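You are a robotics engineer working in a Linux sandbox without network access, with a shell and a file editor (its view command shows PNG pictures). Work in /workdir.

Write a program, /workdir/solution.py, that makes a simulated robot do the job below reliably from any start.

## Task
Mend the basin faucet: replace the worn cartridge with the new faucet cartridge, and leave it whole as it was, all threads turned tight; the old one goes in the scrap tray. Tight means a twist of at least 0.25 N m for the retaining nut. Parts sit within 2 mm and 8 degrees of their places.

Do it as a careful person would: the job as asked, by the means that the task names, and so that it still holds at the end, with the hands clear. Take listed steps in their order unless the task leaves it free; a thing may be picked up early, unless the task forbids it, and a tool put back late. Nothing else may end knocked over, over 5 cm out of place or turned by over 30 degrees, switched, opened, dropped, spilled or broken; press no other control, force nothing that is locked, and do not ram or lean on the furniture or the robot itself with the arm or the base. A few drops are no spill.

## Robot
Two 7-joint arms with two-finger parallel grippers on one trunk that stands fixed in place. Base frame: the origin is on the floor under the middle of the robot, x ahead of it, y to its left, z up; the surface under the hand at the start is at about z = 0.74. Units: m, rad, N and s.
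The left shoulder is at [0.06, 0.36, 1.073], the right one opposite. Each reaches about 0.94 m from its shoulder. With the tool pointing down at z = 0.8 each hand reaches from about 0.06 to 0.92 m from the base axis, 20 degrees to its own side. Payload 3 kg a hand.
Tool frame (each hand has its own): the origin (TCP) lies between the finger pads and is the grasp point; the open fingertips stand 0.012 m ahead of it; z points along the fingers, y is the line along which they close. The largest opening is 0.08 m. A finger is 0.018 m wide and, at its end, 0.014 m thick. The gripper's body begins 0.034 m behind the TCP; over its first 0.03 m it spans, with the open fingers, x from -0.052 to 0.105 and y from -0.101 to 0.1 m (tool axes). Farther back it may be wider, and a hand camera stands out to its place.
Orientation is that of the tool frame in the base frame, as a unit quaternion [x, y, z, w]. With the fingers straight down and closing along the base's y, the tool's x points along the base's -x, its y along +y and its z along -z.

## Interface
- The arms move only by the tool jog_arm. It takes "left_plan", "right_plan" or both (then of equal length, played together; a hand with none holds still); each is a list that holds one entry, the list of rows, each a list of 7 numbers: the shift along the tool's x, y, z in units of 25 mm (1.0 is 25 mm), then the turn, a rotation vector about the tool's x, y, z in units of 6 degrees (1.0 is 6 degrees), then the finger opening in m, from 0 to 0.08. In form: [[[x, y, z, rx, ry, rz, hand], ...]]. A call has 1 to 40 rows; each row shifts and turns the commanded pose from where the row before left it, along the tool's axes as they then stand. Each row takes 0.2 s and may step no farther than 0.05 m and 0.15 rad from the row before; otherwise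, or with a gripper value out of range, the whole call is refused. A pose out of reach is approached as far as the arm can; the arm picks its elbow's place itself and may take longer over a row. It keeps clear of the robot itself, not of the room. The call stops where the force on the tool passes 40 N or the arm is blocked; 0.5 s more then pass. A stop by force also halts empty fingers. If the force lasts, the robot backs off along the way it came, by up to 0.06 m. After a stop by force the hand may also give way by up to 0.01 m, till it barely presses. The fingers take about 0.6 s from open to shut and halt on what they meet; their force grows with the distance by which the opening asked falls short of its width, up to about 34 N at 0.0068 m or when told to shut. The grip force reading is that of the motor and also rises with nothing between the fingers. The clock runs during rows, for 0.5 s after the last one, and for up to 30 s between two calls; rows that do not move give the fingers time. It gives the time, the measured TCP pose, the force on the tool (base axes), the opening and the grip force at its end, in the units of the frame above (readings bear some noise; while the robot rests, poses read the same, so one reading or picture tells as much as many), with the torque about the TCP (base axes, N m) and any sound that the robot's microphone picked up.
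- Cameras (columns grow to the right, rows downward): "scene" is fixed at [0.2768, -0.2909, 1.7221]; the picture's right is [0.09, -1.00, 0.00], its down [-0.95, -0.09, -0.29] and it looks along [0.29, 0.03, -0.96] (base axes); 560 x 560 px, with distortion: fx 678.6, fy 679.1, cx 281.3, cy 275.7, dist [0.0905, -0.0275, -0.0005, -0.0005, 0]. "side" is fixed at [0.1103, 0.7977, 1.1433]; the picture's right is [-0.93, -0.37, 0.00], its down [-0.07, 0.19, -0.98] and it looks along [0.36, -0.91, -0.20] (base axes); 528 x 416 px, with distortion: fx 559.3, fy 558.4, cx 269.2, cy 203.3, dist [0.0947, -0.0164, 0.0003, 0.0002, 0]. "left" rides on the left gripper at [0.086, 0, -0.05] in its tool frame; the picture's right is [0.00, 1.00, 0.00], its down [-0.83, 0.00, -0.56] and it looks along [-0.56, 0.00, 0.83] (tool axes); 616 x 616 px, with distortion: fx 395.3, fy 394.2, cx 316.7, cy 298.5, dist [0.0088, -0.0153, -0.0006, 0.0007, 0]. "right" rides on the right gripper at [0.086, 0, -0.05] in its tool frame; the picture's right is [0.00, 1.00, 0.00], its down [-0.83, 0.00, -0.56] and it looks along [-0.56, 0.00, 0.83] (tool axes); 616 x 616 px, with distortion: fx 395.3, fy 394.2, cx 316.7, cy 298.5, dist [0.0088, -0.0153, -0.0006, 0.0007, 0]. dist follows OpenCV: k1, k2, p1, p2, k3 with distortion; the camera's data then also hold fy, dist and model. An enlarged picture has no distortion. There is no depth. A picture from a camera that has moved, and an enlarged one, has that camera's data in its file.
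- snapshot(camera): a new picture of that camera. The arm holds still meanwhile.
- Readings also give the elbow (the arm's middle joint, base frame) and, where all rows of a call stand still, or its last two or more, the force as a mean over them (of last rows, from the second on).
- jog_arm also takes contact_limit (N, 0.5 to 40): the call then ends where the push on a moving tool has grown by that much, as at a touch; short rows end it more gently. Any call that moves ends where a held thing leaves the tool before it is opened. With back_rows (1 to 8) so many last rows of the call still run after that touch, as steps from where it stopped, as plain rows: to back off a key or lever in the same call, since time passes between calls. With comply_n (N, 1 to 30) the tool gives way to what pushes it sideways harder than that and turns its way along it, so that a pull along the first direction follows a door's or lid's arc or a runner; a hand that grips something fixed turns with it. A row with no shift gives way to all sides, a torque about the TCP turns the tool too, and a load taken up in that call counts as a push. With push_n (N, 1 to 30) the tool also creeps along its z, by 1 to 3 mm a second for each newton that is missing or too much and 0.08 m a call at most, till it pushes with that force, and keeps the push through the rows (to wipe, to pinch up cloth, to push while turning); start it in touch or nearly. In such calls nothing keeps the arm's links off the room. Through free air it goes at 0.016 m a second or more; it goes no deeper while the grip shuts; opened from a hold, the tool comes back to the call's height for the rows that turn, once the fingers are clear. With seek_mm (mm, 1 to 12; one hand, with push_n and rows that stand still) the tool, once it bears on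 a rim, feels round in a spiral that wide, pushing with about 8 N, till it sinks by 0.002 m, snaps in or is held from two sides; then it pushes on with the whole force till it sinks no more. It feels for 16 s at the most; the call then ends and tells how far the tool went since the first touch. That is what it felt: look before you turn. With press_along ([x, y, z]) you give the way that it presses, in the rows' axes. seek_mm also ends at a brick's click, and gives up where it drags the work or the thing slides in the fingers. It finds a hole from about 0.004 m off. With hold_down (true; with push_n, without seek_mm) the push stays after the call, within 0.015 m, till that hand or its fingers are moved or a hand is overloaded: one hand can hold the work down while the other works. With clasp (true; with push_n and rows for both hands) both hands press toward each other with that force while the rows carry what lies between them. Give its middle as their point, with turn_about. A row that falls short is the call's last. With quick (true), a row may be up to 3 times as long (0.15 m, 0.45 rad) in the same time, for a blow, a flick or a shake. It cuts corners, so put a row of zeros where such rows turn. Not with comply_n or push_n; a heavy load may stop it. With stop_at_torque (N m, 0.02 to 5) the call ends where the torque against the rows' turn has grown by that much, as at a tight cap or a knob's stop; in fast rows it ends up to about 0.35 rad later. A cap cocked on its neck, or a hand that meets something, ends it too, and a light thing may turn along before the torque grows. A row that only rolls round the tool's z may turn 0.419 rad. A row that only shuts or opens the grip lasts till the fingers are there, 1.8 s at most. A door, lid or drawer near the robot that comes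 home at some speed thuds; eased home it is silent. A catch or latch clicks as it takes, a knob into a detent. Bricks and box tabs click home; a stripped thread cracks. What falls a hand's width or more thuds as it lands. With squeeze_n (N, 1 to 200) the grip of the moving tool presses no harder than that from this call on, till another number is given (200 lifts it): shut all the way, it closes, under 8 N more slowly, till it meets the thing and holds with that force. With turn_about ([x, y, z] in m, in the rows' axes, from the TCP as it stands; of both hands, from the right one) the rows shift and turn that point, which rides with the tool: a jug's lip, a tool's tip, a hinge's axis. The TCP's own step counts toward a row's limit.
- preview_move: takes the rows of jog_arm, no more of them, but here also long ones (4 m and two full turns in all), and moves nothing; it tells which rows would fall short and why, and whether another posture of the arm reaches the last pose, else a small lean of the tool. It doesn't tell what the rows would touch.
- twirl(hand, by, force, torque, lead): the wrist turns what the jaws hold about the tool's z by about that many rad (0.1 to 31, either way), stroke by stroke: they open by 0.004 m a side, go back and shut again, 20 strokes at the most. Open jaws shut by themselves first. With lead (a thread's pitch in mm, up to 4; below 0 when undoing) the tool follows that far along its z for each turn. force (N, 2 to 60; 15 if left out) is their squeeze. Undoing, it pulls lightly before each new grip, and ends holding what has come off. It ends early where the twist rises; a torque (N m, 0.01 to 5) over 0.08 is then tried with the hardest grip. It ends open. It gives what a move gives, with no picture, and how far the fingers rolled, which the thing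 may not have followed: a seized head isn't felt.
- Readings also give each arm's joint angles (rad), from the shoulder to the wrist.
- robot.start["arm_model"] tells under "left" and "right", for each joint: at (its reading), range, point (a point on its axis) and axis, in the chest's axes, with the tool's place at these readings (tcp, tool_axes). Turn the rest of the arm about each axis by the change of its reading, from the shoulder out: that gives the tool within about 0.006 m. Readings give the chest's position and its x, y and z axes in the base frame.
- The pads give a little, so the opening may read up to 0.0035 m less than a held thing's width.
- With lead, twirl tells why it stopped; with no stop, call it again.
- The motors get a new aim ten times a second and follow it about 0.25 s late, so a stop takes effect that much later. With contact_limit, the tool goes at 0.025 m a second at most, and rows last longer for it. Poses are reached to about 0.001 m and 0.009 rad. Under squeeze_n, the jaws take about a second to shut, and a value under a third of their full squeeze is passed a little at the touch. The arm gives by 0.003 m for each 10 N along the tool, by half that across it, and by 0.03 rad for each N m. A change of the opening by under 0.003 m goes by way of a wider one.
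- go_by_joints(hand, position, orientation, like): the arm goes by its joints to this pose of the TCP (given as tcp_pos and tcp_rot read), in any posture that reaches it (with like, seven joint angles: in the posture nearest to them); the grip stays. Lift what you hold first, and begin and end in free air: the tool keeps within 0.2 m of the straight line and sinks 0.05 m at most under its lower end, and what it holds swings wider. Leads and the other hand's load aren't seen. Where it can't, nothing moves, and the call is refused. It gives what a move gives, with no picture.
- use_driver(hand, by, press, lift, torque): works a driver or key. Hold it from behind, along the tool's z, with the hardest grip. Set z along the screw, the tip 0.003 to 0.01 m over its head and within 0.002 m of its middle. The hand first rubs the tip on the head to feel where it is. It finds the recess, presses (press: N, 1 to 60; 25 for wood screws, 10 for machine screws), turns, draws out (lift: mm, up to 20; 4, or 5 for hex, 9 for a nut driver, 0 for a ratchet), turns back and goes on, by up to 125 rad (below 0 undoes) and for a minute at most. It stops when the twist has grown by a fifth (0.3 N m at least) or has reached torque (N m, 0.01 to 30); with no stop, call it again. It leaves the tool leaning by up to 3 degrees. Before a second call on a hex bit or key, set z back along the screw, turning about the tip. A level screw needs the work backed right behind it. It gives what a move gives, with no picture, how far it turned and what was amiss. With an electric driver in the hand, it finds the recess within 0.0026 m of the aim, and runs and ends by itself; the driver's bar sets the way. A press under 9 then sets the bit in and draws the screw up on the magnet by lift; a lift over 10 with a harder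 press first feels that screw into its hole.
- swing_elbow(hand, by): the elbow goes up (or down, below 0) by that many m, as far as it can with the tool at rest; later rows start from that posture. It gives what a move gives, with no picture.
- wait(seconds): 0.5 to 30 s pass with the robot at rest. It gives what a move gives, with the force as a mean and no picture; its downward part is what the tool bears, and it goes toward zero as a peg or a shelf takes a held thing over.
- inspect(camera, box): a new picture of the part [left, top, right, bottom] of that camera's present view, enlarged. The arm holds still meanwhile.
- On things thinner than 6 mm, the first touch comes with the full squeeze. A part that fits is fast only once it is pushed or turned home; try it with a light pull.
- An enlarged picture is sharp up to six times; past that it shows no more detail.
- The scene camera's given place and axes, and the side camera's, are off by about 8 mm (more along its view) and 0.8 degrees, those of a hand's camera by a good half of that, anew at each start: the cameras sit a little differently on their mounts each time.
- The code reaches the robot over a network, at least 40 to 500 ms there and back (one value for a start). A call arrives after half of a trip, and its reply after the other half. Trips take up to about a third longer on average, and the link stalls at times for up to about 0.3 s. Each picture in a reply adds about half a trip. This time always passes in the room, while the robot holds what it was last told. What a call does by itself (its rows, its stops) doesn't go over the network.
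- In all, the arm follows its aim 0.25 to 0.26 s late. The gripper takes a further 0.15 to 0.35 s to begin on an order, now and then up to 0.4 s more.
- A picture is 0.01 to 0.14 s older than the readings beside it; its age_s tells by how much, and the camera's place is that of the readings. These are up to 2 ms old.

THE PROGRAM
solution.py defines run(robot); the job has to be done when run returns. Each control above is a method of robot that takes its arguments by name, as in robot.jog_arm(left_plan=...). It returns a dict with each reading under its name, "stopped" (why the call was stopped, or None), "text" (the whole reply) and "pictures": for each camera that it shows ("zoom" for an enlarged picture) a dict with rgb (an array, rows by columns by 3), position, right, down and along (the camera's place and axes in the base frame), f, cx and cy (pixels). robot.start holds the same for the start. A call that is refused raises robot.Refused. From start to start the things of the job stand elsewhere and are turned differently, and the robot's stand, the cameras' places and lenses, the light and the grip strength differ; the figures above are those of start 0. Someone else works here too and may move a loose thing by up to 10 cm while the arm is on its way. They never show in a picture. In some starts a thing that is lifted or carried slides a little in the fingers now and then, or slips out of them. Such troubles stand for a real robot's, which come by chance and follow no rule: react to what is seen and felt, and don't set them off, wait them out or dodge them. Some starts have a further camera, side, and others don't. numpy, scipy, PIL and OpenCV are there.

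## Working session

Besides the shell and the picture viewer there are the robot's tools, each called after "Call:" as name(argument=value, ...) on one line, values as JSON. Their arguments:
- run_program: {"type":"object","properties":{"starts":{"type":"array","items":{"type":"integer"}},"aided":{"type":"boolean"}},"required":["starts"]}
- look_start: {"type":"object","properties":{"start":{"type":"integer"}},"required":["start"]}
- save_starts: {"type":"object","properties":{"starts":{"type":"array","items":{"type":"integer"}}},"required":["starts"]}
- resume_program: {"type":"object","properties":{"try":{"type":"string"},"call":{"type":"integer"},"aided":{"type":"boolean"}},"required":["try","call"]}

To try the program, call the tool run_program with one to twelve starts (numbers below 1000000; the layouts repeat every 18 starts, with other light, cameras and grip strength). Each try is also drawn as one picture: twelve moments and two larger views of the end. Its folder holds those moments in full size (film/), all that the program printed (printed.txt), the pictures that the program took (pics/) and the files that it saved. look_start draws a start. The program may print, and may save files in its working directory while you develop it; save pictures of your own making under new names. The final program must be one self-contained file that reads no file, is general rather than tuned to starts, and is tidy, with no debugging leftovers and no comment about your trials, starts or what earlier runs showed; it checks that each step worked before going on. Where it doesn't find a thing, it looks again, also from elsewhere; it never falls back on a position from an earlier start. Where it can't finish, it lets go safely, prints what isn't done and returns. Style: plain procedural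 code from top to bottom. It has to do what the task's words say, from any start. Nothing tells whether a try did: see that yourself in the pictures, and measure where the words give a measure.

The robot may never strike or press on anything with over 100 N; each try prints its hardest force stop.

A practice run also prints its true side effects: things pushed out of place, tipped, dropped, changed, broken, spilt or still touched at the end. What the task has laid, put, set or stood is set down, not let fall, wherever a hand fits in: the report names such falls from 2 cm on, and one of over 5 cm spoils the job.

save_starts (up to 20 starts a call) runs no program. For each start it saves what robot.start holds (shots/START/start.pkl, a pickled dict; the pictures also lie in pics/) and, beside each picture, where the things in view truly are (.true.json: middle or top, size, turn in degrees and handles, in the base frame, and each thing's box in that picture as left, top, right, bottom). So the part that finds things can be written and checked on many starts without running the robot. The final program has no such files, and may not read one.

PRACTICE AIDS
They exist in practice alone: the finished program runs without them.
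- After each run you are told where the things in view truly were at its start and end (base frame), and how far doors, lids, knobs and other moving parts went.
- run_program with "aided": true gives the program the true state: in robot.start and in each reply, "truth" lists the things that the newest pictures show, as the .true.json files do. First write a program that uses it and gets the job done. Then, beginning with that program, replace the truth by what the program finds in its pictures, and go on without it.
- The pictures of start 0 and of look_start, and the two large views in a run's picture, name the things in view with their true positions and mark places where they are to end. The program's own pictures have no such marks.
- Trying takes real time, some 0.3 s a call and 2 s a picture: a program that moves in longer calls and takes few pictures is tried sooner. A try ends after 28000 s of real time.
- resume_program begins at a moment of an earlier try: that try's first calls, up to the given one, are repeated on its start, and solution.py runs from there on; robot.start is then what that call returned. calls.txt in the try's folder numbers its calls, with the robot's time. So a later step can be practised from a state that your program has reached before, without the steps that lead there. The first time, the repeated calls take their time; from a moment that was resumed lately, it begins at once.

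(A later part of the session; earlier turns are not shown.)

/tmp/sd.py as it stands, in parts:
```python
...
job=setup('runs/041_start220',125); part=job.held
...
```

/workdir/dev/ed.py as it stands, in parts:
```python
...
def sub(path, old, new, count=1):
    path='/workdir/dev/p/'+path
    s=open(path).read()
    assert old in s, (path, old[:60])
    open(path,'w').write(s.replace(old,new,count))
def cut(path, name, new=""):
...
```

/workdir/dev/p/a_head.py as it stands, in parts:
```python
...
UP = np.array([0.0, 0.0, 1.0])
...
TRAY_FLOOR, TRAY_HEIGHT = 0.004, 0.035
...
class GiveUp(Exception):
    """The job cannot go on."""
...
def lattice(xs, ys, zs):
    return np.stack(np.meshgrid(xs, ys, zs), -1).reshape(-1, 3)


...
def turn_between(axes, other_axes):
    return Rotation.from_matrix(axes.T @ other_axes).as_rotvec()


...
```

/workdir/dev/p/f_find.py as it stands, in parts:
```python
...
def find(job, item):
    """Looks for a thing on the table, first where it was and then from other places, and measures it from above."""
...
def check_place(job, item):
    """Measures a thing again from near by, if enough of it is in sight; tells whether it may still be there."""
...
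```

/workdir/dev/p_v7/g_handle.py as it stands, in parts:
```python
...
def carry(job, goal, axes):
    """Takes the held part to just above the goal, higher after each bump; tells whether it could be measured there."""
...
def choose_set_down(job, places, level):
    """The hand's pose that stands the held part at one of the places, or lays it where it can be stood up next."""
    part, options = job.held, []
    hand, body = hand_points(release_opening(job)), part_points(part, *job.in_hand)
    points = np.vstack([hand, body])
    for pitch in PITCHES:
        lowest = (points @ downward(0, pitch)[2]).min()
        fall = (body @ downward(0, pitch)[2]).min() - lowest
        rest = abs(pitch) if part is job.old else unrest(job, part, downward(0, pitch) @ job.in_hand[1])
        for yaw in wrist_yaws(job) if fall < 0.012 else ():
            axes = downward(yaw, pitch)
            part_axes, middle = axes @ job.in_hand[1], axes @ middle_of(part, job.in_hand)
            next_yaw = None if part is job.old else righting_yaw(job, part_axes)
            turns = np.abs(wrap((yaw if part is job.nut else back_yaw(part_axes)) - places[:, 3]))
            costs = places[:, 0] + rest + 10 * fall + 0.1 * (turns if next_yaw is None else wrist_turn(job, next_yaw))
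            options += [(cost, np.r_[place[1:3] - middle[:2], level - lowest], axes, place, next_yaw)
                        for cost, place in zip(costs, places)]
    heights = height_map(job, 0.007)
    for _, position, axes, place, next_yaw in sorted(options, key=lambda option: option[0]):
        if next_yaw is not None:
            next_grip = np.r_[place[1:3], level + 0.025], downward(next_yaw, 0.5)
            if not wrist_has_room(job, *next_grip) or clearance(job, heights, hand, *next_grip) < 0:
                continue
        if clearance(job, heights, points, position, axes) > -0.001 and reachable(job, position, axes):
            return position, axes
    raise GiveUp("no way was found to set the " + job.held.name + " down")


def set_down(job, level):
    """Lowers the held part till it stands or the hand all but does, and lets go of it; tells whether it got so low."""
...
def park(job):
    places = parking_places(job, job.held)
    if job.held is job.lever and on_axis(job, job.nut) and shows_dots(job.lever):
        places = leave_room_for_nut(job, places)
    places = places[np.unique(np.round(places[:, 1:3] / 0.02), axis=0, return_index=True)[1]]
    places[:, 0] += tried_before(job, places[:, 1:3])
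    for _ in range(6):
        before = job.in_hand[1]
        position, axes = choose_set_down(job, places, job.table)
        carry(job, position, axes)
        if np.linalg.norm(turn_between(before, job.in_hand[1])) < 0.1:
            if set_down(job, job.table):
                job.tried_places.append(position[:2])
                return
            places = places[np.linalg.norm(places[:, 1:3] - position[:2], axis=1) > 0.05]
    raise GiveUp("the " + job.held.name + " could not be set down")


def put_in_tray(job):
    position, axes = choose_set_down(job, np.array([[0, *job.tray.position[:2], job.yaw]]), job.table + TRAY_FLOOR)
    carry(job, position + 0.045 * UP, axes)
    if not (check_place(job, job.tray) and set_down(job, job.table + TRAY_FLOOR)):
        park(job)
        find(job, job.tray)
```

```bash
cd /workdir && cat dev/p/e_faucet.py dev/z_dev.py dev/ed.py dev/odd.sh dev/mk.sh; cat dev/x_perch.py
```

```text
# ---------------------------------------------------------------- the faucet

def draw_back(job, hand):
    """Takes a hand up and back toward its shoulder."""
    use_hand(job, hand)
    home = shoulder(job, hand)
    raised = np.r_[job.aim[:2], max(job.aim[2] + 0.01, job.table + 0.3)]
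    fly(job, (raised, job.aim_axes), (home + 0.33 * heading(yaw_of(job.aim - home)) + 0.08 * UP, job.aim_axes))


def spot_lever(job, camera, picture):
    """The middle and yaw of the red and blue dots on the lever, checked in an enlarged picture; or None."""
    level = job.table + LEVER_SEAT + HUB_HEIGHT
    view = as_view(picture)
    for marks in dot_pairs(view, scale_at(view, at_height(view, view.centre, level)))[:4]:
        guess = at_height(view, marks[:2], level)
        close = enlarge(job, camera, view, guess, 0.04)
        for close_marks in dot_pairs(close, scale_at(close, guess))[:1]:
            red, blue = at_height(close, dot_pixels(close_marks), level)
            if abs(np.linalg.norm(red - blue) / DOT_GAP - 1) < 0.2:
                return (red + blue) / 2, yaw_of(red - blue) - np.pi / 2
    return None


def find_faucet(job):
    found = spot_lever(job, "scene", job.robot.start["pictures"]["scene"])
    if not found:
        for hand in ("left", "right"):
            draw_back(job, hand)
        found = spot_lever(job, "scene", job.robot.snapshot(camera="scene")["pictures"]["scene"])
    for hand, inward in (("left", -1), ("right", 1)):
        for reach, bearing in ((0.36, 0), (0.52, 0), (0.42, 0.5 * inward)):
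            if not found:
                use_hand(job, hand)
                place = shoulder(job, hand) * [1, 1, 0] + reach * heading(bearing) + UP * (job.table + 0.36)
                fly(job, (place, downward(bearing)))
                found = spot_lever(job, hand, job.robot.snapshot(camera=hand)["pictures"][hand])
                draw_back(job, hand)
    if not found:
        raise GiveUp("the faucet was not found")
    job.top, job.yaw = found
    hand, idle = sorted(("left", "right"), key=lambda side: np.linalg.norm(shoulder(job, side) - job.top))
    draw_back(job, idle)
    use_hand(job, hand)
    job.neutral = yaw_of(job.top - shoulder(job, hand))


def fit_camera(job, sights, height_doubt):
    """Solves for the camera's error on its mount and the lever's dots, from pictures of them from several sides."""
    def misfit(x):
        dots = x[6:9] + np.outer([0.5, -0.5], heading(x[9] + np.pi / 2)) * DOT_GAP
        errors = [(project(corrected(view, x[:6]), dots) - pixels) / scale_at(view, job.top) / 0.0001
                  for view, pixels in sights]
        return np.r_[np.ravel(errors), x[:3] / 0.005, x[3:6] / 0.008, (x[8] - job.top[2]) / height_doubt]

    x = least_squares(misfit, np.r_[job.mount, job.top, job.yaw], x_scale=0.001, loss="soft_l1", f_scale=2).x
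    job.mount, job.top, job.yaw = x[:6], x[6:9], x[9]


def measure_faucet(job):
    """Looks at the lever from several sides and touches it. Gives the pictures."""
    views, sights = [], []
    job.opening = 0.08
    over = job.top - 0.02 * heading(job.yaw)
    fly(job, (np.r_[over[:2], max(job.aim[2], over[2] + 0.15)], downward(job.yaw)))
    for ahead, height, turn in ((-0.01, 0.11, 0), (0, 0.08, -1.1), (0, 0.05, -1.1), (-0.03, 0.05, 0),
                                (0, 0.05, 1.1), (0, 0.08, 1.1)):
        yaw = job.neutral + np.clip(wrap(job.yaw - job.neutral) + turn, -WRIST_RANGE, WRIST_RANGE)
        fly(job, (job.top + ahead * heading(job.yaw) + height * UP, downward(yaw)))
        view = as_view(job.robot.snapshot(camera=job.hand)["pictures"][job.hand])
        views.append(view)
        scale = scale_at(view, job.top)
        for marks in dot_pairs(view, scale):
            if np.linalg.norm(marks[:2] - project(corrected(view, job.mount), job.top)) < 0.04 * scale:
                sights.append((view, dot_pixels(marks)))
                fit_camera(job, sights, 0.01)
                break
    if len(sights) < 4:
        raise GiveUp("the lever's dots were not seen from near")
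    job.opening = 0
    fly(job, (job.top + 0.03 * UP, downward(job.yaw)))
    if not lower_to(job, job.top[2] - 0.012, force=3, step=0.0012):
        raise GiveUp("the lever was not felt")
    job.top[2] = tool_pose(job)[0][2] - FINGERTIP
    shift(job, 0.04 * UP)
    fit_camera(job, sights, 0.0001)
    job.table = job.top[2] - LEVER_SEAT - HUB_HEIGHT
    job.corner = job.top[:2] - CELL * MAP_SIZE / 2
    job.outward = heading(job.yaw + np.pi / 2) * np.sign(heading(job.yaw + np.pi / 2) @ job.top)
    job.faucet.position, job.faucet.axes = np.r_[job.top[:2], job.table], turned(UP * (job.yaw + np.pi))
    for part in (job.lever, job.nut, job.old):
        seat(job, part)
    return [corrected(view, job.mount) for view in views]


def seat(job, part):
    part.position, part.axes = job.faucet.position + UP * part.seat, job.faucet.axes


def survey(job):
    """Pictures of the table in front of the faucet and beside it."""
    views = []
    job.opening = 0.08
    for inward in (-0.02, 0.2):
        place = job.faucet.position - 0.15 * heading(job.yaw) - inward * job.outward + 0.28 * UP
        fly(job, (np.r_[job.aim[:2], place[2]], job.aim_axes), (place, downward(job.yaw)))
        views.append(look(job))
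    return views


def learn_table_colour(job, views):
    values = []
    around = job.faucet.position + lattice(np.linspace(0.05, 0.2, 20), np.linspace(-0.2, 0.2, 40), [0]) @ job.faucet.axes.T
    for view in views:
        pixels = project(view, around)
        values.append(sample(tints(view), pixels[in_picture(view, pixels)]))
    job.table_tint = np.median(np.vstack(values), axis=0)


import pickle as _pickle, re as _re
JOB, _CALLS, _LINES = [], [], []
np.set_printoptions(linewidth=200, suppress=True)


def LOG(*a):
    _LINES.append("%6.1f #%d " % (_Proxy.t, len(_CALLS)) + " ".join(str(x) for x in a))


class _Proxy:
    t = 0

    def __init__(self, robot):
        self._r, self.start, self.Refused = robot, robot.start, robot.Refused

    def __getattr__(self, name):
        def call(**kw):
            r = getattr(self._r, name)(**kw)
            rec = dict(r)
            if rec.get("pictures"):
                rec["pictures"] = {c: {**p, "rgb": cv2.imencode(".png", p["rgb"])[1]} for c, p in r["pictures"].items()}
            job = JOB[0] if JOB else None
            state = None
            if job is not None and rec.get("pictures"):
                state = dict(held=job.held and job.held.name, in_hand=getattr(job, "in_hand", None), hand=getattr(job, "hand", None),
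                             last={k: v for k, v in job.last.items() if k != "pictures"},
                             things={t.name: (t.position, t.axes) for t in (job.faucet, job.tray, *job.parts)})
            _CALLS.append((name, kw, rec, state))
            _Proxy.t = r.get("time_s", _Proxy.t)
            if "right_elbow" in r and r["right_elbow"][1] < -0.405:
                LOG("ELBOW", r["right_elbow"])
            if "passed its limit" in (r.get("stopped") or ""):
                LOG("FORCE", r["stopped"][:80])
            odd = [l for l in r["text"].split("\n") if _re.search("heard|sound|click|thud|crack|short", l, _re.I)]
            if odd:
                LOG("TEXT", odd)
            return r
        return call


def _truth(name):
    name = {"lever": "faucet lever", "nut": "retaining nut", "new cartridge": "faucet cartridge"}.get(name, name)
    for n, kw, r, st in _CALLS[::-1][:3]:
        for t in r.get("truth") or []:
            if t["name"] == name and "centre" in t and r.get("pictures"):
                axes = turned(UP * np.radians(t["yaw"] - (0 if name == "scrap tray" else 90)))
                off = {"faucet lever": [0.031, 0, 0.0157], "retaining nut": [0, 0, 0.012], "scrap tray": [0, 0, 0.0175]}.get(name, [0.0015, 0, 0.033])
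                return np.array(t["centre"]) - axes @ off, axes, t["tilt"]


def _where(job, it):
    if it.position is None:
        return ""
    p, a = held_pose(job) if it is job.held else (it.position, it.axes)
    s = "%s at %s y%.0f t%.0f" % (it.name, ((p - job.faucet.position) @ job.faucet.axes * 1000).round(1), np.degrees(wrap(back_yaw(a) - job.yaw)), np.degrees(tilt_of(a)))
    t = _truth(it.name)
    if t:
        s += " ERR %s y%.1f truetilt %s" % (((p - t[0]) * 1000).round(1), np.degrees(wrap(back_yaw(a) - back_yaw(t[1]))), t[2])
    return s


def _trace(name, show):
    f = globals()[name]

    def g(*a, **k):
        if not JOB:
            JOB.append(a[0])
        try:
            r = f(*a, **k)
        except Exception as e:
            LOG("!!", name, repr(e))
            raise
        s = show(r, *a, **k)
        if s is not None:
            LOG(name, s)
        return r
    globals()[name] = g


_trace("make_things", lambda r, j: None)
_trace("measure_faucet", lambda r, j: "%s %.2f" % (j.top.round(4), np.degrees(j.yaw)))
_trace("find", lambda r, j, it: _where(j, it))
_trace("find_on_faucet", lambda r, j, it: "%s %s" % (r, _where(j, it)))
_trace("find_perched", lambda r, j, it, *a: "%s %s" % (r, _where(j, it)))
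_trace("fit_freely", lambda r, j, s, it, *a: "%.2f" % r[1])
_trace("check_place", lambda r, j, it: "%s %s" % (r, _where(j, it)))
_trace("measure_held", lambda r, j: "%s %s inhand %s" % (r, _where(j, j.held), (j.in_hand[0] * 1000).round(1)))
_pitch = lambda a: np.degrees(np.arcsin(a[:, 2] @ heading(back_yaw(a))))
_trace("choose_drag", lambda r, j, it: "at %s yaw %.0f pitch %.0f way %s" % (((r[0] - j.faucet.position) @ j.faucet.axes).round(3), np.degrees(back_yaw(r[1])), _pitch(r[1]), (r[2] @ j.faucet.axes).round(3)))
_trace("choose_grip", lambda r, j, it: "NONE" if not r else "yaw %.0f pitch %.0f way %d cost %.2f" % (np.degrees(back_yaw(r.axes)), _pitch(r.axes), r.way.any(), r.cost))
_trace("choose_set_down", lambda r, j, *a: "%s yaw %.0f pitch %.0f" % (((r[0] - j.faucet.position) @ j.faucet.axes).round(3), np.degrees(back_yaw(r[1])), _pitch(r[1])))
_trace("take_loose", lambda r, j, it: None if r else "FAILED")
_trace("take_from_faucet", lambda r, j, it: None if r else "FAILED")
_trace("lower_to", lambda r, j, *a, **k: _where(j, j.held) if j.held and k.get("force") == 3.5 else None)
_trace("lower_into_place", lambda r, j, **k: r)
_trace("press_lever_home", lambda r, j: r)
_trace("stroke", lambda r, j, sense, *a, **k: "%.0f %s" % (np.degrees(r[0]), r[1][30:60]) if r[1] else None)
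_trace("do_up_nut", lambda r, j: r)
_trace("bring", lambda r, j, it, *a: "DONE " + it.name)
_trace("glide", lambda r, *a: "BUMP " + r[30:110] if r else None)
_trace("set_down", lambda r, *a: None if r else "FAILED")
_trace("measure_lever", lambda r, j: None if r else "FAILED")
_trace("lift", lambda r, *a: None if r else "FAILED")
_run = run


def run(robot):
    try:
        _run(_Proxy(robot))
    except Exception:
        import traceback
        LOG(traceback.format_exc())
        print("CRASH")
    LOG("END")
    open("log.txt", "w").write("\n".join(_LINES) + "\n")
    _pickle.dump((_CALLS, {k: v for k, v in vars(JOB[0]).items() if k not in ("robot", "last")}), open("calls.pkl", "wb"))
import re
def sub(path, old, new, count=1):
    path='/workdir/dev/p/'+path
    s=open(path).read()
    assert old in s, (path, old[:60])
    open(path,'w').write(s.replace(old,new,count))
def cut(path, name, new=""):
    path='/workdir/dev/p/'+path
    s=open(path).read()
    m=re.search(r'^def %s\(.*?(?=^def |^# ------|\Z)'%name, s, re.S|re.M)
    assert m, name
    new=new.strip("\n")+"\n" if new else ""
    tail = "\n\n" if m.end()<len(s) and new else ""
    out=s[:m.start()]+new+tail+s[m.end():]
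    open(path,'w').write(out.rstrip("\n")+"\n")
for d in "$@"; do echo "== $d $(tail -1 $d/log.txt)"; grep -E "!!|FAILED|BUMP|FORCE|False|TEXT|Trace|DROP|LANDED|way 1|choose_drag|NONE" $d/log.txt | grep -vE "heard: (pop|snap)|out of reach|measure_held False lever|TEXT \['heard: thud" | sed 's/ cartridge//; s/choose_//; s/  */ /g; s/\[ /[/g; s/^ *[0-9.]* //' | cut -c1-120; cat $d/printed.txt; done
cd /workdir; cat dev/p/[a-y]_*.py "$@" dev/z_dev.py > solution.py; python3 -c "import ast;ast.parse(open('solution.py').read())"

# practice only: lets parts go near the faucet's top
_carry, _DROPS, _RNG = carry, {}, []


def carry(job, goal, axes):
    if not _RNG:
        _RNG.append(np.random.default_rng(int(job.robot.start["pictures"]["scene"]["rgb"].sum())))
    rng, part, key = _RNG[0], job.held, len(job.to_do)
    upright = tilt_of(held_pose(job)[1]) < 0.1 and tilt_of(-job.aim_axes) < 0.1
    if part is job.lever or not upright or _DROPS.get(key, 0) >= 2:
        return _carry(job, goal, axes)
    _DROPS[key] = _DROPS.get(key, 0) + 1
    where = job.faucet.position + rng.uniform(0.002, 0.024 if _DROPS[key] == 1 else 0.04) * heading(job.yaw + np.pi + rng.uniform(-1.7, 1.7)) + UP * (0.15 if part is job.nut else 0.108)
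    turn = axes if key < 4 else job.aim_axes
    turn = turn if tilt_of(-turn) < 0.1 else job.aim_axes
    glide(job, *route(job, where - turn @ job.in_hand[0], turn, 0.016))
    job.robot.jog_arm(**{job.hand + "_plan": [[[0, 0, 0, 0, 0, 0, min(0.08, float(reading(job, "grip_width")) + 0.002)]] * 3]})
    LOG("DROP", part.name, "from", ((held_pose(job)[0] - job.faucet.position) @ job.faucet.axes * 1000).round())
    for camera in (job.hand, "scene"):
        job.robot.snapshot(camera=camera)
        t = _truth(part.name)
        if t:
            LOG("LANDED", ((t[0] - job.faucet.position) @ job.faucet.axes * 1000).round(), "tilt %s" % t[2])
            break
    jog(job, [[0, 0, 0, 0, 0, 0, job.opening]])
    return _carry(job, goal, axes)
```

```bash
cd /workdir && cat > /tmp/e1.py <<'EOF'
exec(open('dev/ed.py').read())
sub('g_handle.py','''    """The hand's pose that stands the held part at one of the places, or lays it where it can be stood up next."""''',
'''    """The hand's pose that stands the held part at one of the places or lays it ready to be stood up; or None."""''')
sub('g_handle.py','''    raise GiveUp("no way was found to set the " + job.held.name + " down")
''','''    return None
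''')
sub('g_handle.py','''        before = job.in_hand[1]
        position, axes = choose_set_down(job, places, job.table)
        carry(job, position, axes)
        if np.linalg.norm(turn_between(before, job.in_hand[1])) < 0.1:
            if set_down(job, job.table):
                job.tried_places.append(position[:2])
                return
            places = places[np.linalg.norm(places[:, 1:3] - position[:2], axis=1) > 0.05]
''','''        before, pose = job.in_hand[1], choose_set_down(job, places, job.table)
        if not pose:
            break
        carry(job, *pose)
        if np.linalg.norm(turn_between(before, job.in_hand[1])) < 0.1:
            if set_down(job, job.table):
                job.tried_places.append(pose[0][:2])
                return
            places = places[np.linalg.norm(places[:, 1:3] - pose[0][:2], axis=1) > 0.05]
''')
cut('g_handle.py','put_in_tray','''
def put_in_tray(job):
    """Sets the held part down in the tray; or on the table, if the tray has gone or the hand doesn't fit in so."""
    places = np.array([[10 * np.linalg.norm(offset), *(job.tray.position + job.tray.axes @ offset)[:2], job.yaw]
                       for offset in lattice([-0.012, 0, 0.012], [-0.012, 0, 0.012], [0])])
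    pose = choose_set_down(job, places, job.table + TRAY_FLOOR)
    if pose:
        carry(job, pose[0] + 0.045 * UP, pose[1])
    if not (pose and check_place(job, job.tray) and set_down(job, job.table + TRAY_FLOOR)):
        park(job)
        find(job, job.tray)
''')
EOF
python /tmp/e1.py && sed -i 's/_trace("choose_set_down", lambda r, j, \*a: "%s yaw/_trace("choose_set_down", lambda r, j, *a: "NONE" if not r else "%s yaw/' dev/z_dev.py && grep choose_set_down dev/z_dev.py | cut -c1-120 && sh dev/mk.sh
```

```text
_trace("choose_set_down", lambda r, j, *a: "NONE" if not r else "%s yaw %.0f pitch %.0f" % (((r[0] - j.faucet.position) 
```

Call:
run_program(starts=[272,273,274,275,276,277,278,279,280,281,282,283], aided=true)

```text
start 272: the program ran to its end; ended at 544 s after 263 calls; force stops 0; side effects: none; picture: runs/052_start272/film.png
truly, at the start (base frame, m): faucet cartridge middle [0.463, -0.182, 0.773], turned -138.0 degrees; retaining nut middle [0.64, -0.32, 0.839], turned -90.0 degrees; faucet lever middle [0.609, -0.32, 0.88], turned -90.0 degrees; worn cartridge middle [0.638, -0.32, 0.843], turned -90.0 degrees; scrap tray top [0.675, -0.13, 0.744], turned -87.0 degrees; number zero tile middle [0.525, 0.017, 0.789], turned -90.0 degrees; number three tile middle [0.525, 0.058, 0.789], turned -90.0 degrees; number nine tile middle [0.525, 0.099, 0.789], turned -90.0 degrees; number one tile middle [0.525, 0.14, 0.789], turned -90.0 degrees; number six tile middle [0.525, 0.181, 0.789], turned -90.0 degrees; tile holder middle [0.525, 0.14, 0.754], turned -90.0 degrees; number zero tile middle [0.525, 0.222, 0.789], turned -90.0 degrees; oak number board middle [0.65, 0.14, 0.757], turned -90.0 degrees; number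 eight tile middle [0.525, 0.263, 0.789], turned -90.0 degrees; scrap tray middle [0.675, -0.13, 0.757], turned -87.0 degrees; leaflet middle [0.876, -0.365, 0.873], turned -92.0 degrees
truly, at the end (base frame, m): faucet cartridge middle [0.638, -0.32, 0.843], turned -90.0 degrees; retaining nut middle [0.64, -0.32, 0.839], turned -74.0 degrees; faucet lever middle [0.609, -0.32, 0.88], turned -90.0 degrees; worn cartridge middle [0.674, -0.13, 0.777], turned -85.0 degrees; scrap tray top [0.675, -0.13, 0.744], turned -87.0 degrees; leaflet middle [0.876, -0.365, 0.873], turned -92.0 degrees; scrap tray middle [0.675, -0.13, 0.757], turned -87.0 degrees; number one tile middle [0.525, 0.14, 0.789], turned -90.0 degrees; number six tile middle [0.525, 0.181, 0.789], turned -90.0 degrees; number nine tile middle [0.525, 0.099, 0.789], turned -90.0 degrees; number zero tile middle [0.525, 0.017, 0.789], turned -90.0 degrees; number zero tile middle [0.525, 0.222, 0.789], turned -90.0 degrees; number three tile middle [0.525, 0.058, 0.789], turned -90.0 degrees; number eight tile middle [0.525, 0.263, 0.789], turned -90.0 degrees

start 273: the program ran to its end; ended at 545 s after 245 calls; force stops 0; side effects: none; picture: runs/052_start273/film.png
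truly, at the start (base frame, m): faucet cartridge middle [0.535, -0.375, 0.773], turned -171.0 degrees; retaining nut middle [0.64, -0.32, 0.839], turned -90.0 degrees; faucet lever middle [0.609, -0.32, 0.88], turned -90.0 degrees; worn cartridge middle [0.638, -0.32, 0.843], turned -90.0 degrees; scrap tray top [0.643, -0.144, 0.744], turned 81.0 degrees; number zero tile middle [0.525, 0.017, 0.789], turned -90.0 degrees; number three tile middle [0.525, 0.058, 0.789], turned -90.0 degrees; number nine tile middle [0.525, 0.099, 0.789], turned -90.0 degrees; number one tile middle [0.525, 0.14, 0.789], turned -90.0 degrees; number six tile middle [0.525, 0.181, 0.789], turned -90.0 degrees; tile holder middle [0.525, 0.14, 0.754], turned -90.0 degrees; number zero tile middle [0.525, 0.222, 0.789], turned -90.0 degrees; oak number board middle [0.65, 0.14, 0.757], turned -90.0 degrees; number eight tile middle [0.525, 0.263, 0.789], turned -90.0 degrees; scrap tray middle [0.643, -0.144, 0.757], turned 81.0 degrees; measuring jug middle [0.22, -0.773, 1.02], turned 180.0 degrees
truly, at the end (base frame, m): faucet cartridge middle [0.638, -0.32, 0.843], turned -90.0 degrees; retaining nut middle [0.64, -0.32, 0.839], turned -54.0 degrees; faucet lever middle [0.609, -0.32, 0.88], turned -90.0 degrees; worn cartridge middle [0.643, -0.144, 0.777], turned -85.0 degrees; scrap tray top [0.643, -0.144, 0.744], turned 81.0 degrees; leaflet middle [0.857, -0.235, 0.873], turned -89.0 degrees; scrap tray middle [0.643, -0.144, 0.757], turned 81.0 degrees; number one tile middle [0.525, 0.14, 0.789], turned -90.0 degrees; number six tile middle [0.525, 0.181, 0.789], turned -90.0 degrees; number nine tile middle [0.525, 0.099, 0.789], turned -90.0 degrees; number zero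 tile middle [0.525, 0.017, 0.789], turned -90.0 degrees; number zero tile middle [0.525, 0.222, 0.789], turned -90.0 degrees; number three tile middle [0.525, 0.058, 0.789], turned -90.0 degrees; number eight tile middle [0.525, 0.263, 0.789], turned -90.0 degrees

start 274: the program ran to its end; ended at 587 s after 282 calls; force stops 0; side effects: none; picture: runs/052_start274/film.png
truly, at the start (base frame, m): faucet cartridge middle [0.463, -0.22, 0.773], turned 121.0 degrees; retaining nut middle [0.64, -0.32, 0.839], turned -90.0 degrees; faucet lever middle [0.609, -0.32, 0.88], turned -90.0 degrees; worn cartridge middle [0.638, -0.32, 0.843], turned -90.0 degrees; scrap tray top [0.591, -0.144, 0.744], turned -75.0 degrees; number zero tile middle [0.525, 0.017, 0.789], turned -90.0 degrees; number three tile middle [0.525, 0.058, 0.789], turned -90.0 degrees; number nine tile middle [0.525, 0.099, 0.789], turned -90.0 degrees; number one tile middle [0.525, 0.14, 0.789], turned -90.0 degrees; scrap tray middle [0.591, -0.144, 0.757], turned -75.0 degrees; oak number board middle [0.65, 0.14, 0.757], turned -90.0 degrees; number six tile middle [0.525, 0.181, 0.789], turned -90.0 degrees; tile holder middle [0.525, 0.14, 0.754], turned -90.0 degrees; number zero tile middle [0.525, 0.222, 0.789], turned -90.0 degrees; leaflet middle [0.816, -0.253, 0.873], turned -100.0 degrees; number eight tile middle [0.525, 0.263, 0.789], turned -90.0 degrees
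truly, at the end (base frame, m): faucet cartridge middle [0.638, -0.32, 0.843], turned -90.0 degrees; retaining nut middle [0.64, -0.32, 0.839], turned 23.0 degrees; faucet lever middle [0.609, -0.32, 0.88], turned -90.0 degrees; worn cartridge middle [0.59, -0.144, 0.777], turned -94.0 degrees; scrap tray top [0.591, -0.144, 0.744], turned -75.0 degrees; leaflet middle [0.816, -0.253, 0.873], turned -100.0 degrees; scrap tray middle [0.591, -0.144, 0.757], turned -75.0 degrees; number six tile middle [0.525, 0.181, 0.789], turned -90.0 degrees; number one tile middle [0.525, 0.14, 0.789], turned -90.0 degrees; number zero tile middle [0.525, 0.222, 0.789], turned -90.0 degrees; number nine tile middle [0.525, 0.099, 0.789], turned -90.0 degrees; number eight tile middle [0.525, 0.263, 0.789], turned -90.0 degrees; number zero tile middle [0.525, 0.017, 0.789], turned -90.0 degrees; number three tile middle [0.525, 0.058, 0.789], turned -90.0 degrees; tile holder middle [0.525, 0.14, 0.754], turned -90.0 degrees

start 275: the program ran to its end; ended at 627 s after 270 calls; force stops 0; side effects: none; picture: runs/052_start275/film.png
truly, at the start (base frame, m): faucet cartridge middle [0.426, -0.095, 0.773], turned -133.0 degrees; retaining nut middle [0.59, -0.32, 0.839], turned -90.0 degrees; faucet lever middle [0.559, -0.32, 0.88], turned -90.0 degrees; worn cartridge middle [0.588, -0.32, 0.843], turned -90.0 degrees; scrap tray top [0.58, -0.132, 0.744], turned 124.0 degrees; number zero tile middle [0.475, 0.017, 0.789], turned -90.0 degrees; number three tile middle [0.475, 0.058, 0.789], turned -90.0 degrees; number nine tile middle [0.475, 0.099, 0.789], turned -90.0 degrees; number one tile middle [0.475, 0.14, 0.789], turned -90.0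 degrees; number six tile middle [0.475, 0.181, 0.789], turned -90.0 degrees; measuring jug middle [0.17, -0.773, 1.02], turned 180.0 degrees; tile holder middle [0.475, 0.14, 0.754], turned -90.0 degrees
truly, at the end (base frame, m): faucet cartridge middle [0.588, -0.32, 0.843], turned -90.0 degrees; retaining nut middle [0.59, -0.32, 0.839], turned -110.0 degrees; faucet lever middle [0.559, -0.32, 0.88], turned -90.0 degrees; worn cartridge middle [0.58, -0.133, 0.777], turned -86.0 degrees; scrap tray top [0.58, -0.132, 0.744], turned 124.0 degrees; leaflet middle [0.796, -0.243, 0.873], turned -88.0 degrees; scrap tray middle [0.58, -0.132, 0.757], turned 124.0 degrees; number zero tile middle [0.475, 0.017, 0.789], turned -90.0 degrees; number nine tile middle [0.475, 0.099, 0.789], turned -90.0 degrees; number three tile middle [0.475, 0.058, 0.789], turned -90.0 degrees; number one tile middle [0.475, 0.14, 0.789], turned -90.0 degrees; number six tile middle [0.475, 0.181, 0.789], turned -90.0 degrees; number zero tile middle [0.475, 0.222, 0.789], turned -90.0 degrees

start 276: the program ran to its end; ended at 620 s after 260 calls; force stops 0; side effects: none; picture: runs/052_start276/film.png
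truly, at the start (base frame, m): faucet cartridge middle [0.405, -0.22, 0.773], turned 171.0 degrees; retaining nut middle [0.54, -0.32, 0.839], turned -90.0 degrees; faucet lever middle [0.509, -0.32, 0.88], turned -90.0 degrees; worn cartridge middle [0.538, -0.32, 0.843], turned -90.0 degrees; scrap tray top [0.575, -0.13, 0.744], turned -87.0 degrees; number zero tile middle [0.425, 0.017, 0.789], turned -90.0 degrees; number three tile middle [0.425, 0.058, 0.789], turned -90.0 degrees; number nine tile middle [0.425, 0.099, 0.789], turned -90.0 degrees; number one tile middle [0.425, 0.14, 0.789], turned -90.0 degrees; number six tile middle [0.425, 0.181, 0.789], turned -90.0 degrees; tile holder middle [0.425, 0.14, 0.754], turned -90.0 degrees; number zero tile middle [0.425, 0.222, 0.789], turned -90.0 degrees
truly, at the end (base frame, m): faucet cartridge middle [0.538, -0.32, 0.843], turned -90.0 degrees; retaining nut middle [0.54, -0.32, 0.839], turned -87.0 degrees; faucet lever middle [0.509, -0.32, 0.88], turned -89.0 degrees; worn cartridge middle [0.573, -0.129, 0.777], turned -94.0 degrees; scrap tray top [0.575, -0.13, 0.744], turned -87.0 degrees; leaflet middle [0.781, -0.284, 0.873], turned -94.0 degrees; scrap tray middle [0.575, -0.13, 0.757], turned -87.0 degrees; number nine tile middle [0.425, 0.099, 0.789], turned -90.0 degrees; number three tile middle [0.425, 0.058, 0.789], turned -90.0 degrees; number one tile middle [0.425, 0.14, 0.789], turned -90.0 degrees; number zero tile middle [0.425, 0.017, 0.789], turned -90.0 degrees; number six tile middle [0.425, 0.181, 0.789], turned -90.0 degrees; number zero tile middle [0.425, 0.222, 0.789], turned -90.0 degrees; tile holder middle [0.425, 0.14, 0.754], turned -90.0 degrees; number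 eight tile middle [0.425, 0.263, 0.789], turned -90.0 degrees

start 277: the program ran to its end; ended at 573 s after 267 calls; force stops 0; side effects: none; picture: runs/052_start277/film.png
truly, at the start (base frame, m): faucet cartridge middle [0.72, -0.043, 0.773], turned 144.0 degrees; retaining nut middle [0.74, -0.32, 0.839], turned -90.0 degrees; faucet lever middle [0.709, -0.32, 0.88], turned -90.0 degrees; worn cartridge middle [0.738, -0.32, 0.843], turned -90.0 degrees; scrap tray top [0.607, -0.226, 0.744], turned 84.0 degrees; number zero tile middle [0.625, 0.017, 0.789], turned -90.0 degrees; number three tile middle [0.625, 0.058, 0.789], turned -90.0 degrees; number nine tile middle [0.625, 0.099, 0.789], turned -90.0 degrees; number one tile middle [0.625, 0.14, 0.789], turned -90.0 degrees; number six tile middle [0.625, 0.181, 0.789], turned -90.0 degrees; tile holder middle [0.625, 0.14, 0.754], turned -90.0 degrees; number zero tile middle [0.625, 0.222, 0.789], turned -90.0 degrees; number eight tile middle [0.625, 0.263, 0.789], turned -90.0 degrees; oak number board middle [0.75, 0.14, 0.757], turned -90.0 degrees; measuring jug middle [0.32, -0.773, 1.02], turned 180.0 degrees; scrap tray middle [0.607, -0.226, 0.757], turned 84.0 degrees
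truly, at the end (base frame, m): faucet cartridge middle [0.738, -0.32, 0.843], turned -90.0 degrees; retaining nut middle [0.74, -0.32, 0.839], turned -145.0 degrees; faucet lever middle [0.709, -0.32, 0.88], turned -90.0 degrees; worn cartridge middle [0.605, -0.226, 0.777], turned -85.0 degrees; scrap tray top [0.607, -0.226, 0.744], turned 84.0 degrees; leaflet middle [0.944, -0.338, 0.873], turned -81.0 degrees; scrap tray middle [0.607, -0.226, 0.757], turned 84.0 degrees; number zero tile middle [0.625, 0.017, 0.789], turned -90.0 degrees

start 278: the program ran to its end; ended at 584 s after 261 calls; force stops 0; side effects: none; picture: runs/052_start278/film.png
truly, at the start (base frame, m): faucet cartridge middle [0.426, -0.355, 0.773], turned 138.0 degrees; retaining nut middle [0.59, -0.32, 0.839], turned -90.0 degrees; faucet lever middle [0.559, -0.32, 0.88], turned -90.0 degrees; worn cartridge middle [0.588, -0.32, 0.843], turned -90.0 degrees; scrap tray top [0.625, -0.13, 0.744], turned -87.0 degrees; number zero tile middle [0.475, 0.017, 0.789], turned -90.0 degrees; number three tile middle [0.475, 0.058, 0.789], turned -90.0 degrees; number nine tile middle [0.475, 0.099, 0.789], turned -90.0 degrees; number one tile middle [0.475, 0.14, 0.789], turned -90.0 degrees; number six tile middle [0.475, 0.181, 0.789], turned -90.0 degrees; tile holder middle [0.475, 0.14, 0.754], turned -90.0 degrees; number zero tile middle [0.475, 0.222, 0.789], turned -90.0 degrees; scrap tray middle [0.625, -0.13, 0.757], turned -87.0 degrees; oak number board middle [0.6, 0.14, 0.757], turned -90.0 degrees; number eight tile middle [0.475, 0.263, 0.789], turned -90.0 degrees; measuring jug middle [0.17, -0.773, 1.02], turned 180.0 degrees
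truly, at the end (base frame, m): faucet cartridge middle [0.588, -0.32, 0.843], turned -90.0 degrees; retaining nut middle [0.59, -0.32, 0.839], turned -56.0 degrees; faucet lever middle [0.559, -0.32, 0.88], turned -89.0 degrees; worn cartridge middle [0.623, -0.13, 0.777], turned -86.0 degrees; scrap tray top [0.625, -0.13, 0.744], turned -87.0 degrees; leaflet middle [0.818, -0.351, 0.873], turned -94.0 degrees; scrap tray middle [0.625, -0.13, 0.757], turned -87.0 degrees; number nine tile middle [0.475, 0.099, 0.789], turned -90.0 degrees; number one tile middle [0.475, 0.14, 0.789], turned -90.0 degrees; number three tile middle [0.475, 0.058, 0.789], turned -90.0 degrees; number six tile middle [0.475, 0.181, 0.789], turned -90.0 degrees; number zero tile middle [0.475, 0.017, 0.789], turned -90.0 degrees; number zero tile middle [0.475, 0.222, 0.789], turned -90.0 degrees; number eight tile middle [0.475, 0.263, 0.789], turned -90.0 degrees; tile holder middle [0.475, 0.14, 0.754], turned -90.0 degrees

start 279: the program ran to its end; ended at 727 s after 332 calls; force stops 0; side effects: none; picture: runs/052_start279/film.png
truly, at the start (base frame, m): faucet cartridge middle [0.43, -0.19, 0.773], turned -34.0 degrees; retaining nut middle [0.54, -0.32, 0.839], turned -90.0 degrees; faucet lever middle [0.509, -0.32, 0.88], turned -90.0 degrees; worn cartridge middle [0.538, -0.32, 0.843], turned -90.0 degrees; scrap tray top [0.575, -0.13, 0.744], turned -87.0 degrees; number zero tile middle [0.425, 0.017, 0.789], turned -90.0 degrees; number three tile middle [0.425, 0.058, 0.789], turned -90.0 degrees; number nine tile middle [0.425, 0.099, 0.789], turned -90.0 degrees; scrap tray middle [0.575, -0.13, 0.757], turned -87.0 degrees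; number one tile middle [0.425, 0.14, 0.789], turned -90.0 degrees; oak number board middle [0.55, 0.14, 0.757], turned -90.0 degrees; number six tile middle [0.425, 0.181, 0.789], turned -90.0 degrees; tile holder middle [0.425, 0.14, 0.754], turned -90.0 degrees
truly, at the end (base frame, m): faucet cartridge middle [0.538, -0.32, 0.843], turned -91.0 degrees; retaining nut middle [0.54, -0.32, 0.839], turned -77.0 degrees; faucet lever middle [0.509, -0.32, 0.88], turned -90.0 degrees; worn cartridge middle [0.575, -0.13, 0.777], turned -93.0 degrees; scrap tray top [0.575, -0.13, 0.744], turned -87.0 degrees; leaflet middle [0.764, -0.386, 0.873], turned -87.0 degrees; scrap tray middle [0.575, -0.13, 0.757], turned -87.0 degrees; number one tile middle [0.425, 0.14, 0.789], turned -90.0 degrees; number six tile middle [0.425, 0.181, 0.789], turned -90.0 degrees; number nine tile middle [0.425, 0.099, 0.789], turned -90.0 degrees; number three tile middle [0.425, 0.058, 0.789], turned -90.0 degrees; number zero tile middle [0.425, 0.017, 0.789], turned -90.0 degrees; tile holder middle [0.425, 0.14, 0.754], turned -90.0 degrees

start 280: the program ran to its end; ended at 658 s after 322 calls; force stops 0; side effects: none; picture: runs/052_start280/film.png
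truly, at the start (base frame, m): faucet cartridge middle [0.383, -0.191, 0.773], turned 162.0 degrees; retaining nut middle [0.54, -0.32, 0.839], turned -90.0 degrees; faucet lever middle [0.509, -0.32, 0.88], turned -90.0 degrees; worn cartridge middle [0.538, -0.32, 0.843], turned -90.0 degrees; scrap tray top [0.534, -0.123, 0.744], turned 48.0 degrees; number zero tile middle [0.425, 0.017, 0.789], turned -90.0 degrees; number three tile middle [0.425, 0.058, 0.789], turned -90.0 degrees; number nine tile middle [0.425, 0.099, 0.789], turned -90.0 degrees; number one tile middle [0.425, 0.14, 0.789], turned -90.0 degrees; number six tile middle [0.425, 0.181, 0.789], turned -90.0 degrees; scrap tray middle [0.534, -0.123, 0.757], turned 48.0 degrees; oak number board middle [0.55, 0.14, 0.757], turned -90.0 degrees; tile holder middle [0.425, 0.14, 0.754], turned -90.0 degrees; number zero tile middle [0.425, 0.222, 0.789], turned -90.0 degrees; measuring jug middle [0.12, -0.773, 1.02], turned 180.0 degrees; number eight tile middle [0.425, 0.263, 0.789], turned -90.0 degrees
truly, at the end (base frame, m): faucet cartridge middle [0.538, -0.321, 0.843], turned -90.0 degrees; retaining nut middle [0.54, -0.32, 0.839], turned -97.0 degrees; faucet lever middle [0.509, -0.32, 0.88], turned -90.0 degrees; worn cartridge middle [0.532, -0.123, 0.777], turned -94.0 degrees; scrap tray top [0.534, -0.123, 0.744], turned 48.0 degrees; leaflet middle [0.777, -0.431, 0.873], turned -91.0 degrees; scrap tray middle [0.534, -0.123, 0.757], turned 48.0 degrees; number one tile middle [0.425, 0.14, 0.789], turned -90.0 degrees; number six tile middle [0.425, 0.181, 0.789], turned -90.0 degrees; number nine tile middle [0.425, 0.099, 0.789], turned -90.0 degrees; number zero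 tile middle [0.425, 0.222, 0.789], turned -90.0 degrees; number three tile middle [0.425, 0.058, 0.789], turned -90.0 degrees; number eight tile middle [0.425, 0.263, 0.789], turned -90.0 degrees; number zero tile middle [0.425, 0.017, 0.789], turned -90.0 degrees; tile holder middle [0.425, 0.14, 0.754], turned -90.0 degrees

start 281: the program ran to its end; ended at 597 s after 261 calls; force stops 0; side effects: none; picture: runs/052_start281/film.png
truly, at the start (base frame, m): faucet cartridge middle [0.496, -0.187, 0.773], turned -179.0 degrees; retaining nut middle [0.64, -0.32, 0.839], turned -90.0 degrees; faucet lever middle [0.609, -0.32, 0.88], turned -90.0 degrees; worn cartridge middle [0.638, -0.32, 0.843], turned -90.0 degrees; scrap tray top [0.675, -0.13, 0.744], turned -87.0 degrees; number zero tile middle [0.525, 0.017, 0.789], turned -90.0 degrees; number three tile middle [0.525, 0.058, 0.789], turned -90.0 degrees; number nine tile middle [0.525, 0.099, 0.789], turned -90.0 degrees; number one tile middle [0.525, 0.14, 0.789], turned -90.0 degrees; number six tile middle [0.525, 0.181, 0.789], turned -90.0 degrees; tile holder middle [0.525, 0.14, 0.754], turned -90.0 degrees; number zero tile middle [0.525, 0.222, 0.789], turned -90.0 degrees; number eight tile middle [0.525, 0.263, 0.789], turned -90.0 degrees; oak number board middle [0.65, 0.14, 0.757], turned -90.0 degrees; measuring jug middle [0.22, -0.773, 1.02], turned 180.0 degrees; leaflet middle [0.88, -0.367, 0.873], turned -94.0 degrees
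truly, at the end (base frame, m): faucet cartridge middle [0.639, -0.32, 0.843], turned -90.0 degrees; retaining nut middle [0.64, -0.32, 0.839], turned 4.0 degrees; faucet lever middle [0.609, -0.32, 0.88], turned -90.0 degrees; worn cartridge middle [0.675, -0.13, 0.777], turned -86.0 degrees; scrap tray top [0.675, -0.13, 0.744], turned -87.0 degrees; leaflet middle [0.88, -0.367, 0.873], turned -94.0 degrees; scrap tray middle [0.675, -0.13, 0.757], turned -87.0 degrees; number one tile middle [0.525, 0.14, 0.789], turned -90.0 degrees; number six tile middle [0.525, 0.181, 0.789], turned -90.0 degrees; number nine tile middle [0.525, 0.099, 0.789], turned -90.0 degrees; number zero tile middle [0.525, 0.222, 0.789], turned -90.0 degrees; number zero tile middle [0.525, 0.017, 0.789], turned -90.0 degrees; number three tile middle [0.525, 0.058, 0.789], turned -90.0 degrees; number eight tile middle [0.525, 0.263, 0.789], turned -90.0 degrees; tile holder middle [0.525, 0.14, 0.754], turned -90.0 degrees

start 282: the program ran to its end; ended at 527 s after 251 calls; force stops 0; side effects: none; picture: runs/052_start282/film.png
truly, at the start (base frame, m): faucet cartridge middle [0.424, -0.241, 0.773], turned -109.0 degrees; retaining nut middle [0.54, -0.32, 0.839], turned -90.0 degrees; faucet lever middle [0.509, -0.32, 0.88], turned -90.0 degrees; worn cartridge middle [0.538, -0.32, 0.843], turned -90.0 degrees; scrap tray top [0.477, -0.097, 0.744], turned 10.0 degrees; number zero tile middle [0.425, 0.017, 0.789], turned -90.0 degrees; number three tile middle [0.425, 0.058, 0.789], turned -90.0 degrees; number nine tile middle [0.425, 0.099, 0.789], turned -90.0 degrees; number one tile middle [0.425, 0.14, 0.789], turned -90.0 degrees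; scrap tray middle [0.477, -0.097, 0.757], turned 10.0 degrees; number six tile middle [0.425, 0.181, 0.789], turned -90.0 degrees; tile holder middle [0.425, 0.14, 0.754], turned -90.0 degrees; number zero tile middle [0.425, 0.222, 0.789], turned -90.0 degrees; oak number board middle [0.55, 0.14, 0.757], turned -90.0 degrees; number eight tile middle [0.425, 0.263, 0.789], turned -90.0 degrees; leaflet middle [0.764, -0.368, 0.873], turned -88.0 degrees
truly, at the end (base frame, m): faucet cartridge middle [0.538, -0.32, 0.843], turned -90.0 degrees; retaining nut middle [0.54, -0.32, 0.839], turned -72.0 degrees; faucet lever middle [0.509, -0.32, 0.88], turned -90.0 degrees; worn cartridge middle [0.475, -0.098, 0.777], turned -85.0 degrees; scrap tray top [0.477, -0.097, 0.744], turned 10.0 degrees; leaflet middle [0.764, -0.368, 0.873], turned -88.0 degrees; scrap tray middle [0.477, -0.097, 0.757], turned 10.0 degrees; number nine tile middle [0.425, 0.099, 0.789], turned -90.0 degrees; number one tile middle [0.425, 0.14, 0.789], turned -90.0 degrees; number three tile middle [0.425, 0.058, 0.789], turned -90.0 degrees; number six tile middle [0.425, 0.181, 0.789], turned -90.0 degrees; number zero tile middle [0.425, 0.017, 0.789], turned -90.0 degrees; number zero tile middle [0.425, 0.222, 0.789], turned -90.0 degrees; number eight tile middle [0.425, 0.263, 0.789], turned -90.0 degrees; tile holder middle [0.425, 0.14, 0.754], turned -90.0 degrees

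start 283: the program ran to its end; ended at 539 s after 256 calls; force stops 0; side effects: none; picture: runs/052_start283/film.png
truly, at the start (base frame, m): faucet cartridge middle [0.402, -0.034, 0.773], turned -76.0 degrees; retaining nut middle [0.59, -0.32, 0.839], turned -90.0 degrees; faucet lever middle [0.559, -0.32, 0.88], turned -90.0 degrees; worn cartridge middle [0.588, -0.32, 0.843], turned -90.0 degrees; scrap tray top [0.553, -0.141, 0.744], turned -97.0 degrees; number three tile middle [0.475, 0.058, 0.789], turned -90.0 degrees; number zero tile middle [0.475, 0.017, 0.789], turned -90.0 degrees; number nine tile middle [0.475, 0.099, 0.789], turned -90.0 degrees; oak number board middle [0.6, 0.14, 0.757], turned -90.0 degrees; number one tile middle [0.475, 0.14, 0.789], turned -90.0 degrees; number six tile middle [0.475, 0.181, 0.789], turned -90.0 degrees; measuring jug middle [0.17, -0.773, 1.02], turned 180.0 degrees; number zero tile middle [0.475, 0.222, 0.789], turned -90.0 degrees; tile holder middle [0.475, 0.14, 0.754], turned -90.0 degrees; scrap tray middle [0.553, -0.141, 0.757], turned -97.0 degrees; leaflet middle [0.781, -0.242, 0.873], turned -102.0 degrees
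truly, at the end (base frame, m): faucet cartridge middle [0.589, -0.321, 0.843], turned -90.0 degrees; retaining nut middle [0.59, -0.32, 0.839], turned -82.0 degrees; faucet lever middle [0.559, -0.32, 0.88], turned -90.0 degrees; worn cartridge middle [0.553, -0.142, 0.777], turned -85.0 degrees; scrap tray top [0.553, -0.141, 0.744], turned -98.0 degrees; leaflet middle [0.781, -0.242, 0.873], turned -102.0 degrees; scrap tray middle [0.553, -0.141, 0.757], turned -98.0 degrees; number zero tile middle [0.475, 0.222, 0.789], turned -90.0 degrees; number six tile middle [0.475, 0.181, 0.789], turned -90.0 degrees; number eight tile middle [0.475, 0.263, 0.789], turned -90.0 degrees; number one tile middle [0.475, 0.14, 0.789], turned -90.0 degrees; number nine tile middle [0.475, 0.099, 0.789], turned -90.0 degrees; number three tile middle [0.475, 0.058, 0.789], turned -90.0 degrees; tile holder middle [0.475, 0.14, 0.754], turned -90.0 degrees; number zero tile middle [0.475, 0.017, 0.789], turned -90.0 degrees
```

```bash
cd /workdir && sh dev/odd.sh runs/052_* | head -80
```

```text
== runs/052_start272  544.2 #263 END
== runs/052_start273  544.7 #245 END
== runs/052_start274  586.6 #282 END
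#92 !! lift Slipped()
== runs/052_start275  626.9 #270 END
#239 press_lever_home False
== runs/052_start276  619.7 #260 END
== runs/052_start277  572.6 #267 END
#158 check_place False nut at [153.2 61.9 0. ] y-82 t0 ERR [37.9 54.8 -0.1] y-75.4 truetilt 0
#158 take_loose FAILED
== runs/052_start278  583.5 #261 END
#159 !! glide Slipped()
#159 !! lower_into_place Slipped()
== runs/052_start279  726.9 #332 END
#52 measure_lever FAILED
#62 grip yaw 50 pitch 34 way 1 cost 4.03
#64 glide BUMP : the arm was blocked; the commanded pose is now the measured one
#68 glide BUMP : the arm was blocked; the commanded pose is now the measured one
#70 take_loose FAILED
#77 grip yaw 50 pitch 34 way 1 cost 4.43
#78 glide BUMP : the arm was blocked (hand on something outside); the commanded pose is now the
#81 glide BUMP : the arm was blocked; the commanded pose is now the measured one
#83 take_loose FAILED
#92 grip yaw -130 pitch -29 way 1 cost 4.51
#102 TEXT ['right hand would fall short: row 1 (row 1: joint 5, 7 at its end (1 is at the shoulder); short by 0.09 m and
#103 TEXT ['right hand would fall short: row 1 (row 1: joint 5, 7 at its end (1 is at the shoulder); short by 0.085 m an
#104 TEXT ['right hand would fall short: row 1 (row 1: joint 5, 7 at its end (1 is at the shoulder); short by 0.077 m an
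#105 TEXT ['right hand would fall short: row 1 (row 1: joint 5, 7 at its end (1 is at the shoulder); short by 0.082 m an
#106 TEXT ['right hand would fall short: row 1 (row 1: joint 5, 7 at its end (1 is at the shoulder); short by 0.102 m an
#107 TEXT ['right hand would fall short: row 1 (row 1: joint 5, 7 at its end (1 is at the shoulder); short by 0.105 m an
#108 TEXT ['right hand would fall short: row 1 (row 1: joint 5, 7 at its end (1 is at the shoulder); short by 0.097 m an
#109 TEXT ['right hand would fall short: row 1 (row 1: joint 5, 7 at its end (1 is at the shoulder); short by 0.093 m an
#110 TEXT ['right hand would fall short: row 1 (row 1: joint 5, 7 at its end (1 is at the shoulder); short by 0.07 m and
#111 TEXT ['right hand would fall short: row 1 (row 1: joint 5, 7 at its end (1 is at the shoulder); short by 0.088 m an
#112 TEXT ['right hand would fall short: row 1 (row 1: joint 5, 7 at its end (1 is at the shoulder); short by 0.11 m and
#113 TEXT ['right hand would fall short: row 1 (row 1: joint 5, 7 at its end (1 is at the shoulder); short by 0.093 m an
#114 TEXT ['right hand would fall short: row 1 (row 1: joint 5, 7 at its end (1 is at the shoulder); short by 0.064 m an
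#115 TEXT ['right hand would fall short: row 1 (row 1: joint 5, 7 at its end (1 is at the shoulder); short by 0.116 m an
#116 TEXT ['right hand would fall short: row 1 (row 1: joint 5, 7 at its end (1 is at the shoulder); short by 0.078 m an
#117 TEXT ['right hand would fall short: row 1 (row 1: joint 5, 7 at its end (1 is at the shoulder); short by 0.1 m and 
#118 TEXT ['right hand would fall short: row 1 (row 1: joint 5, 7 at its end (1 is at the shoulder); short by 0.107 m an
#119 TEXT ['right hand would fall short: row 1 (row 1: joint 5, 7 at its end (1 is at the shoulder); short by 0.115 m an
#120 TEXT ['right hand would fall short: row 1 (row 1: joint 5, 7 at its end (1 is at the shoulder); short by 0.115 m an
#121 TEXT ['right hand would fall short: row 1 (row 1: joint 5, 7 at its end (1 is at the shoulder); short by 0.107 m an
#122 TEXT ['right hand would fall short: row 1 (row 1: joint 5, 7 at its end (1 is at the shoulder); short by 0.076 m an
== runs/052_start280  657.7 #322 END
#271 lower_into_place False
== runs/052_start281  597.0 #261 END
#93 !! lift Slipped()
== runs/052_start282  526.9 #251 END
== runs/052_start283  539.1 #256 END
#130 check_place False new at [186.2 -286.5 0. ] y14 t0 ERR [3.7 -54.9 -0.1] y-2.3 truetilt 0
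#130 take_loose FAILED
```

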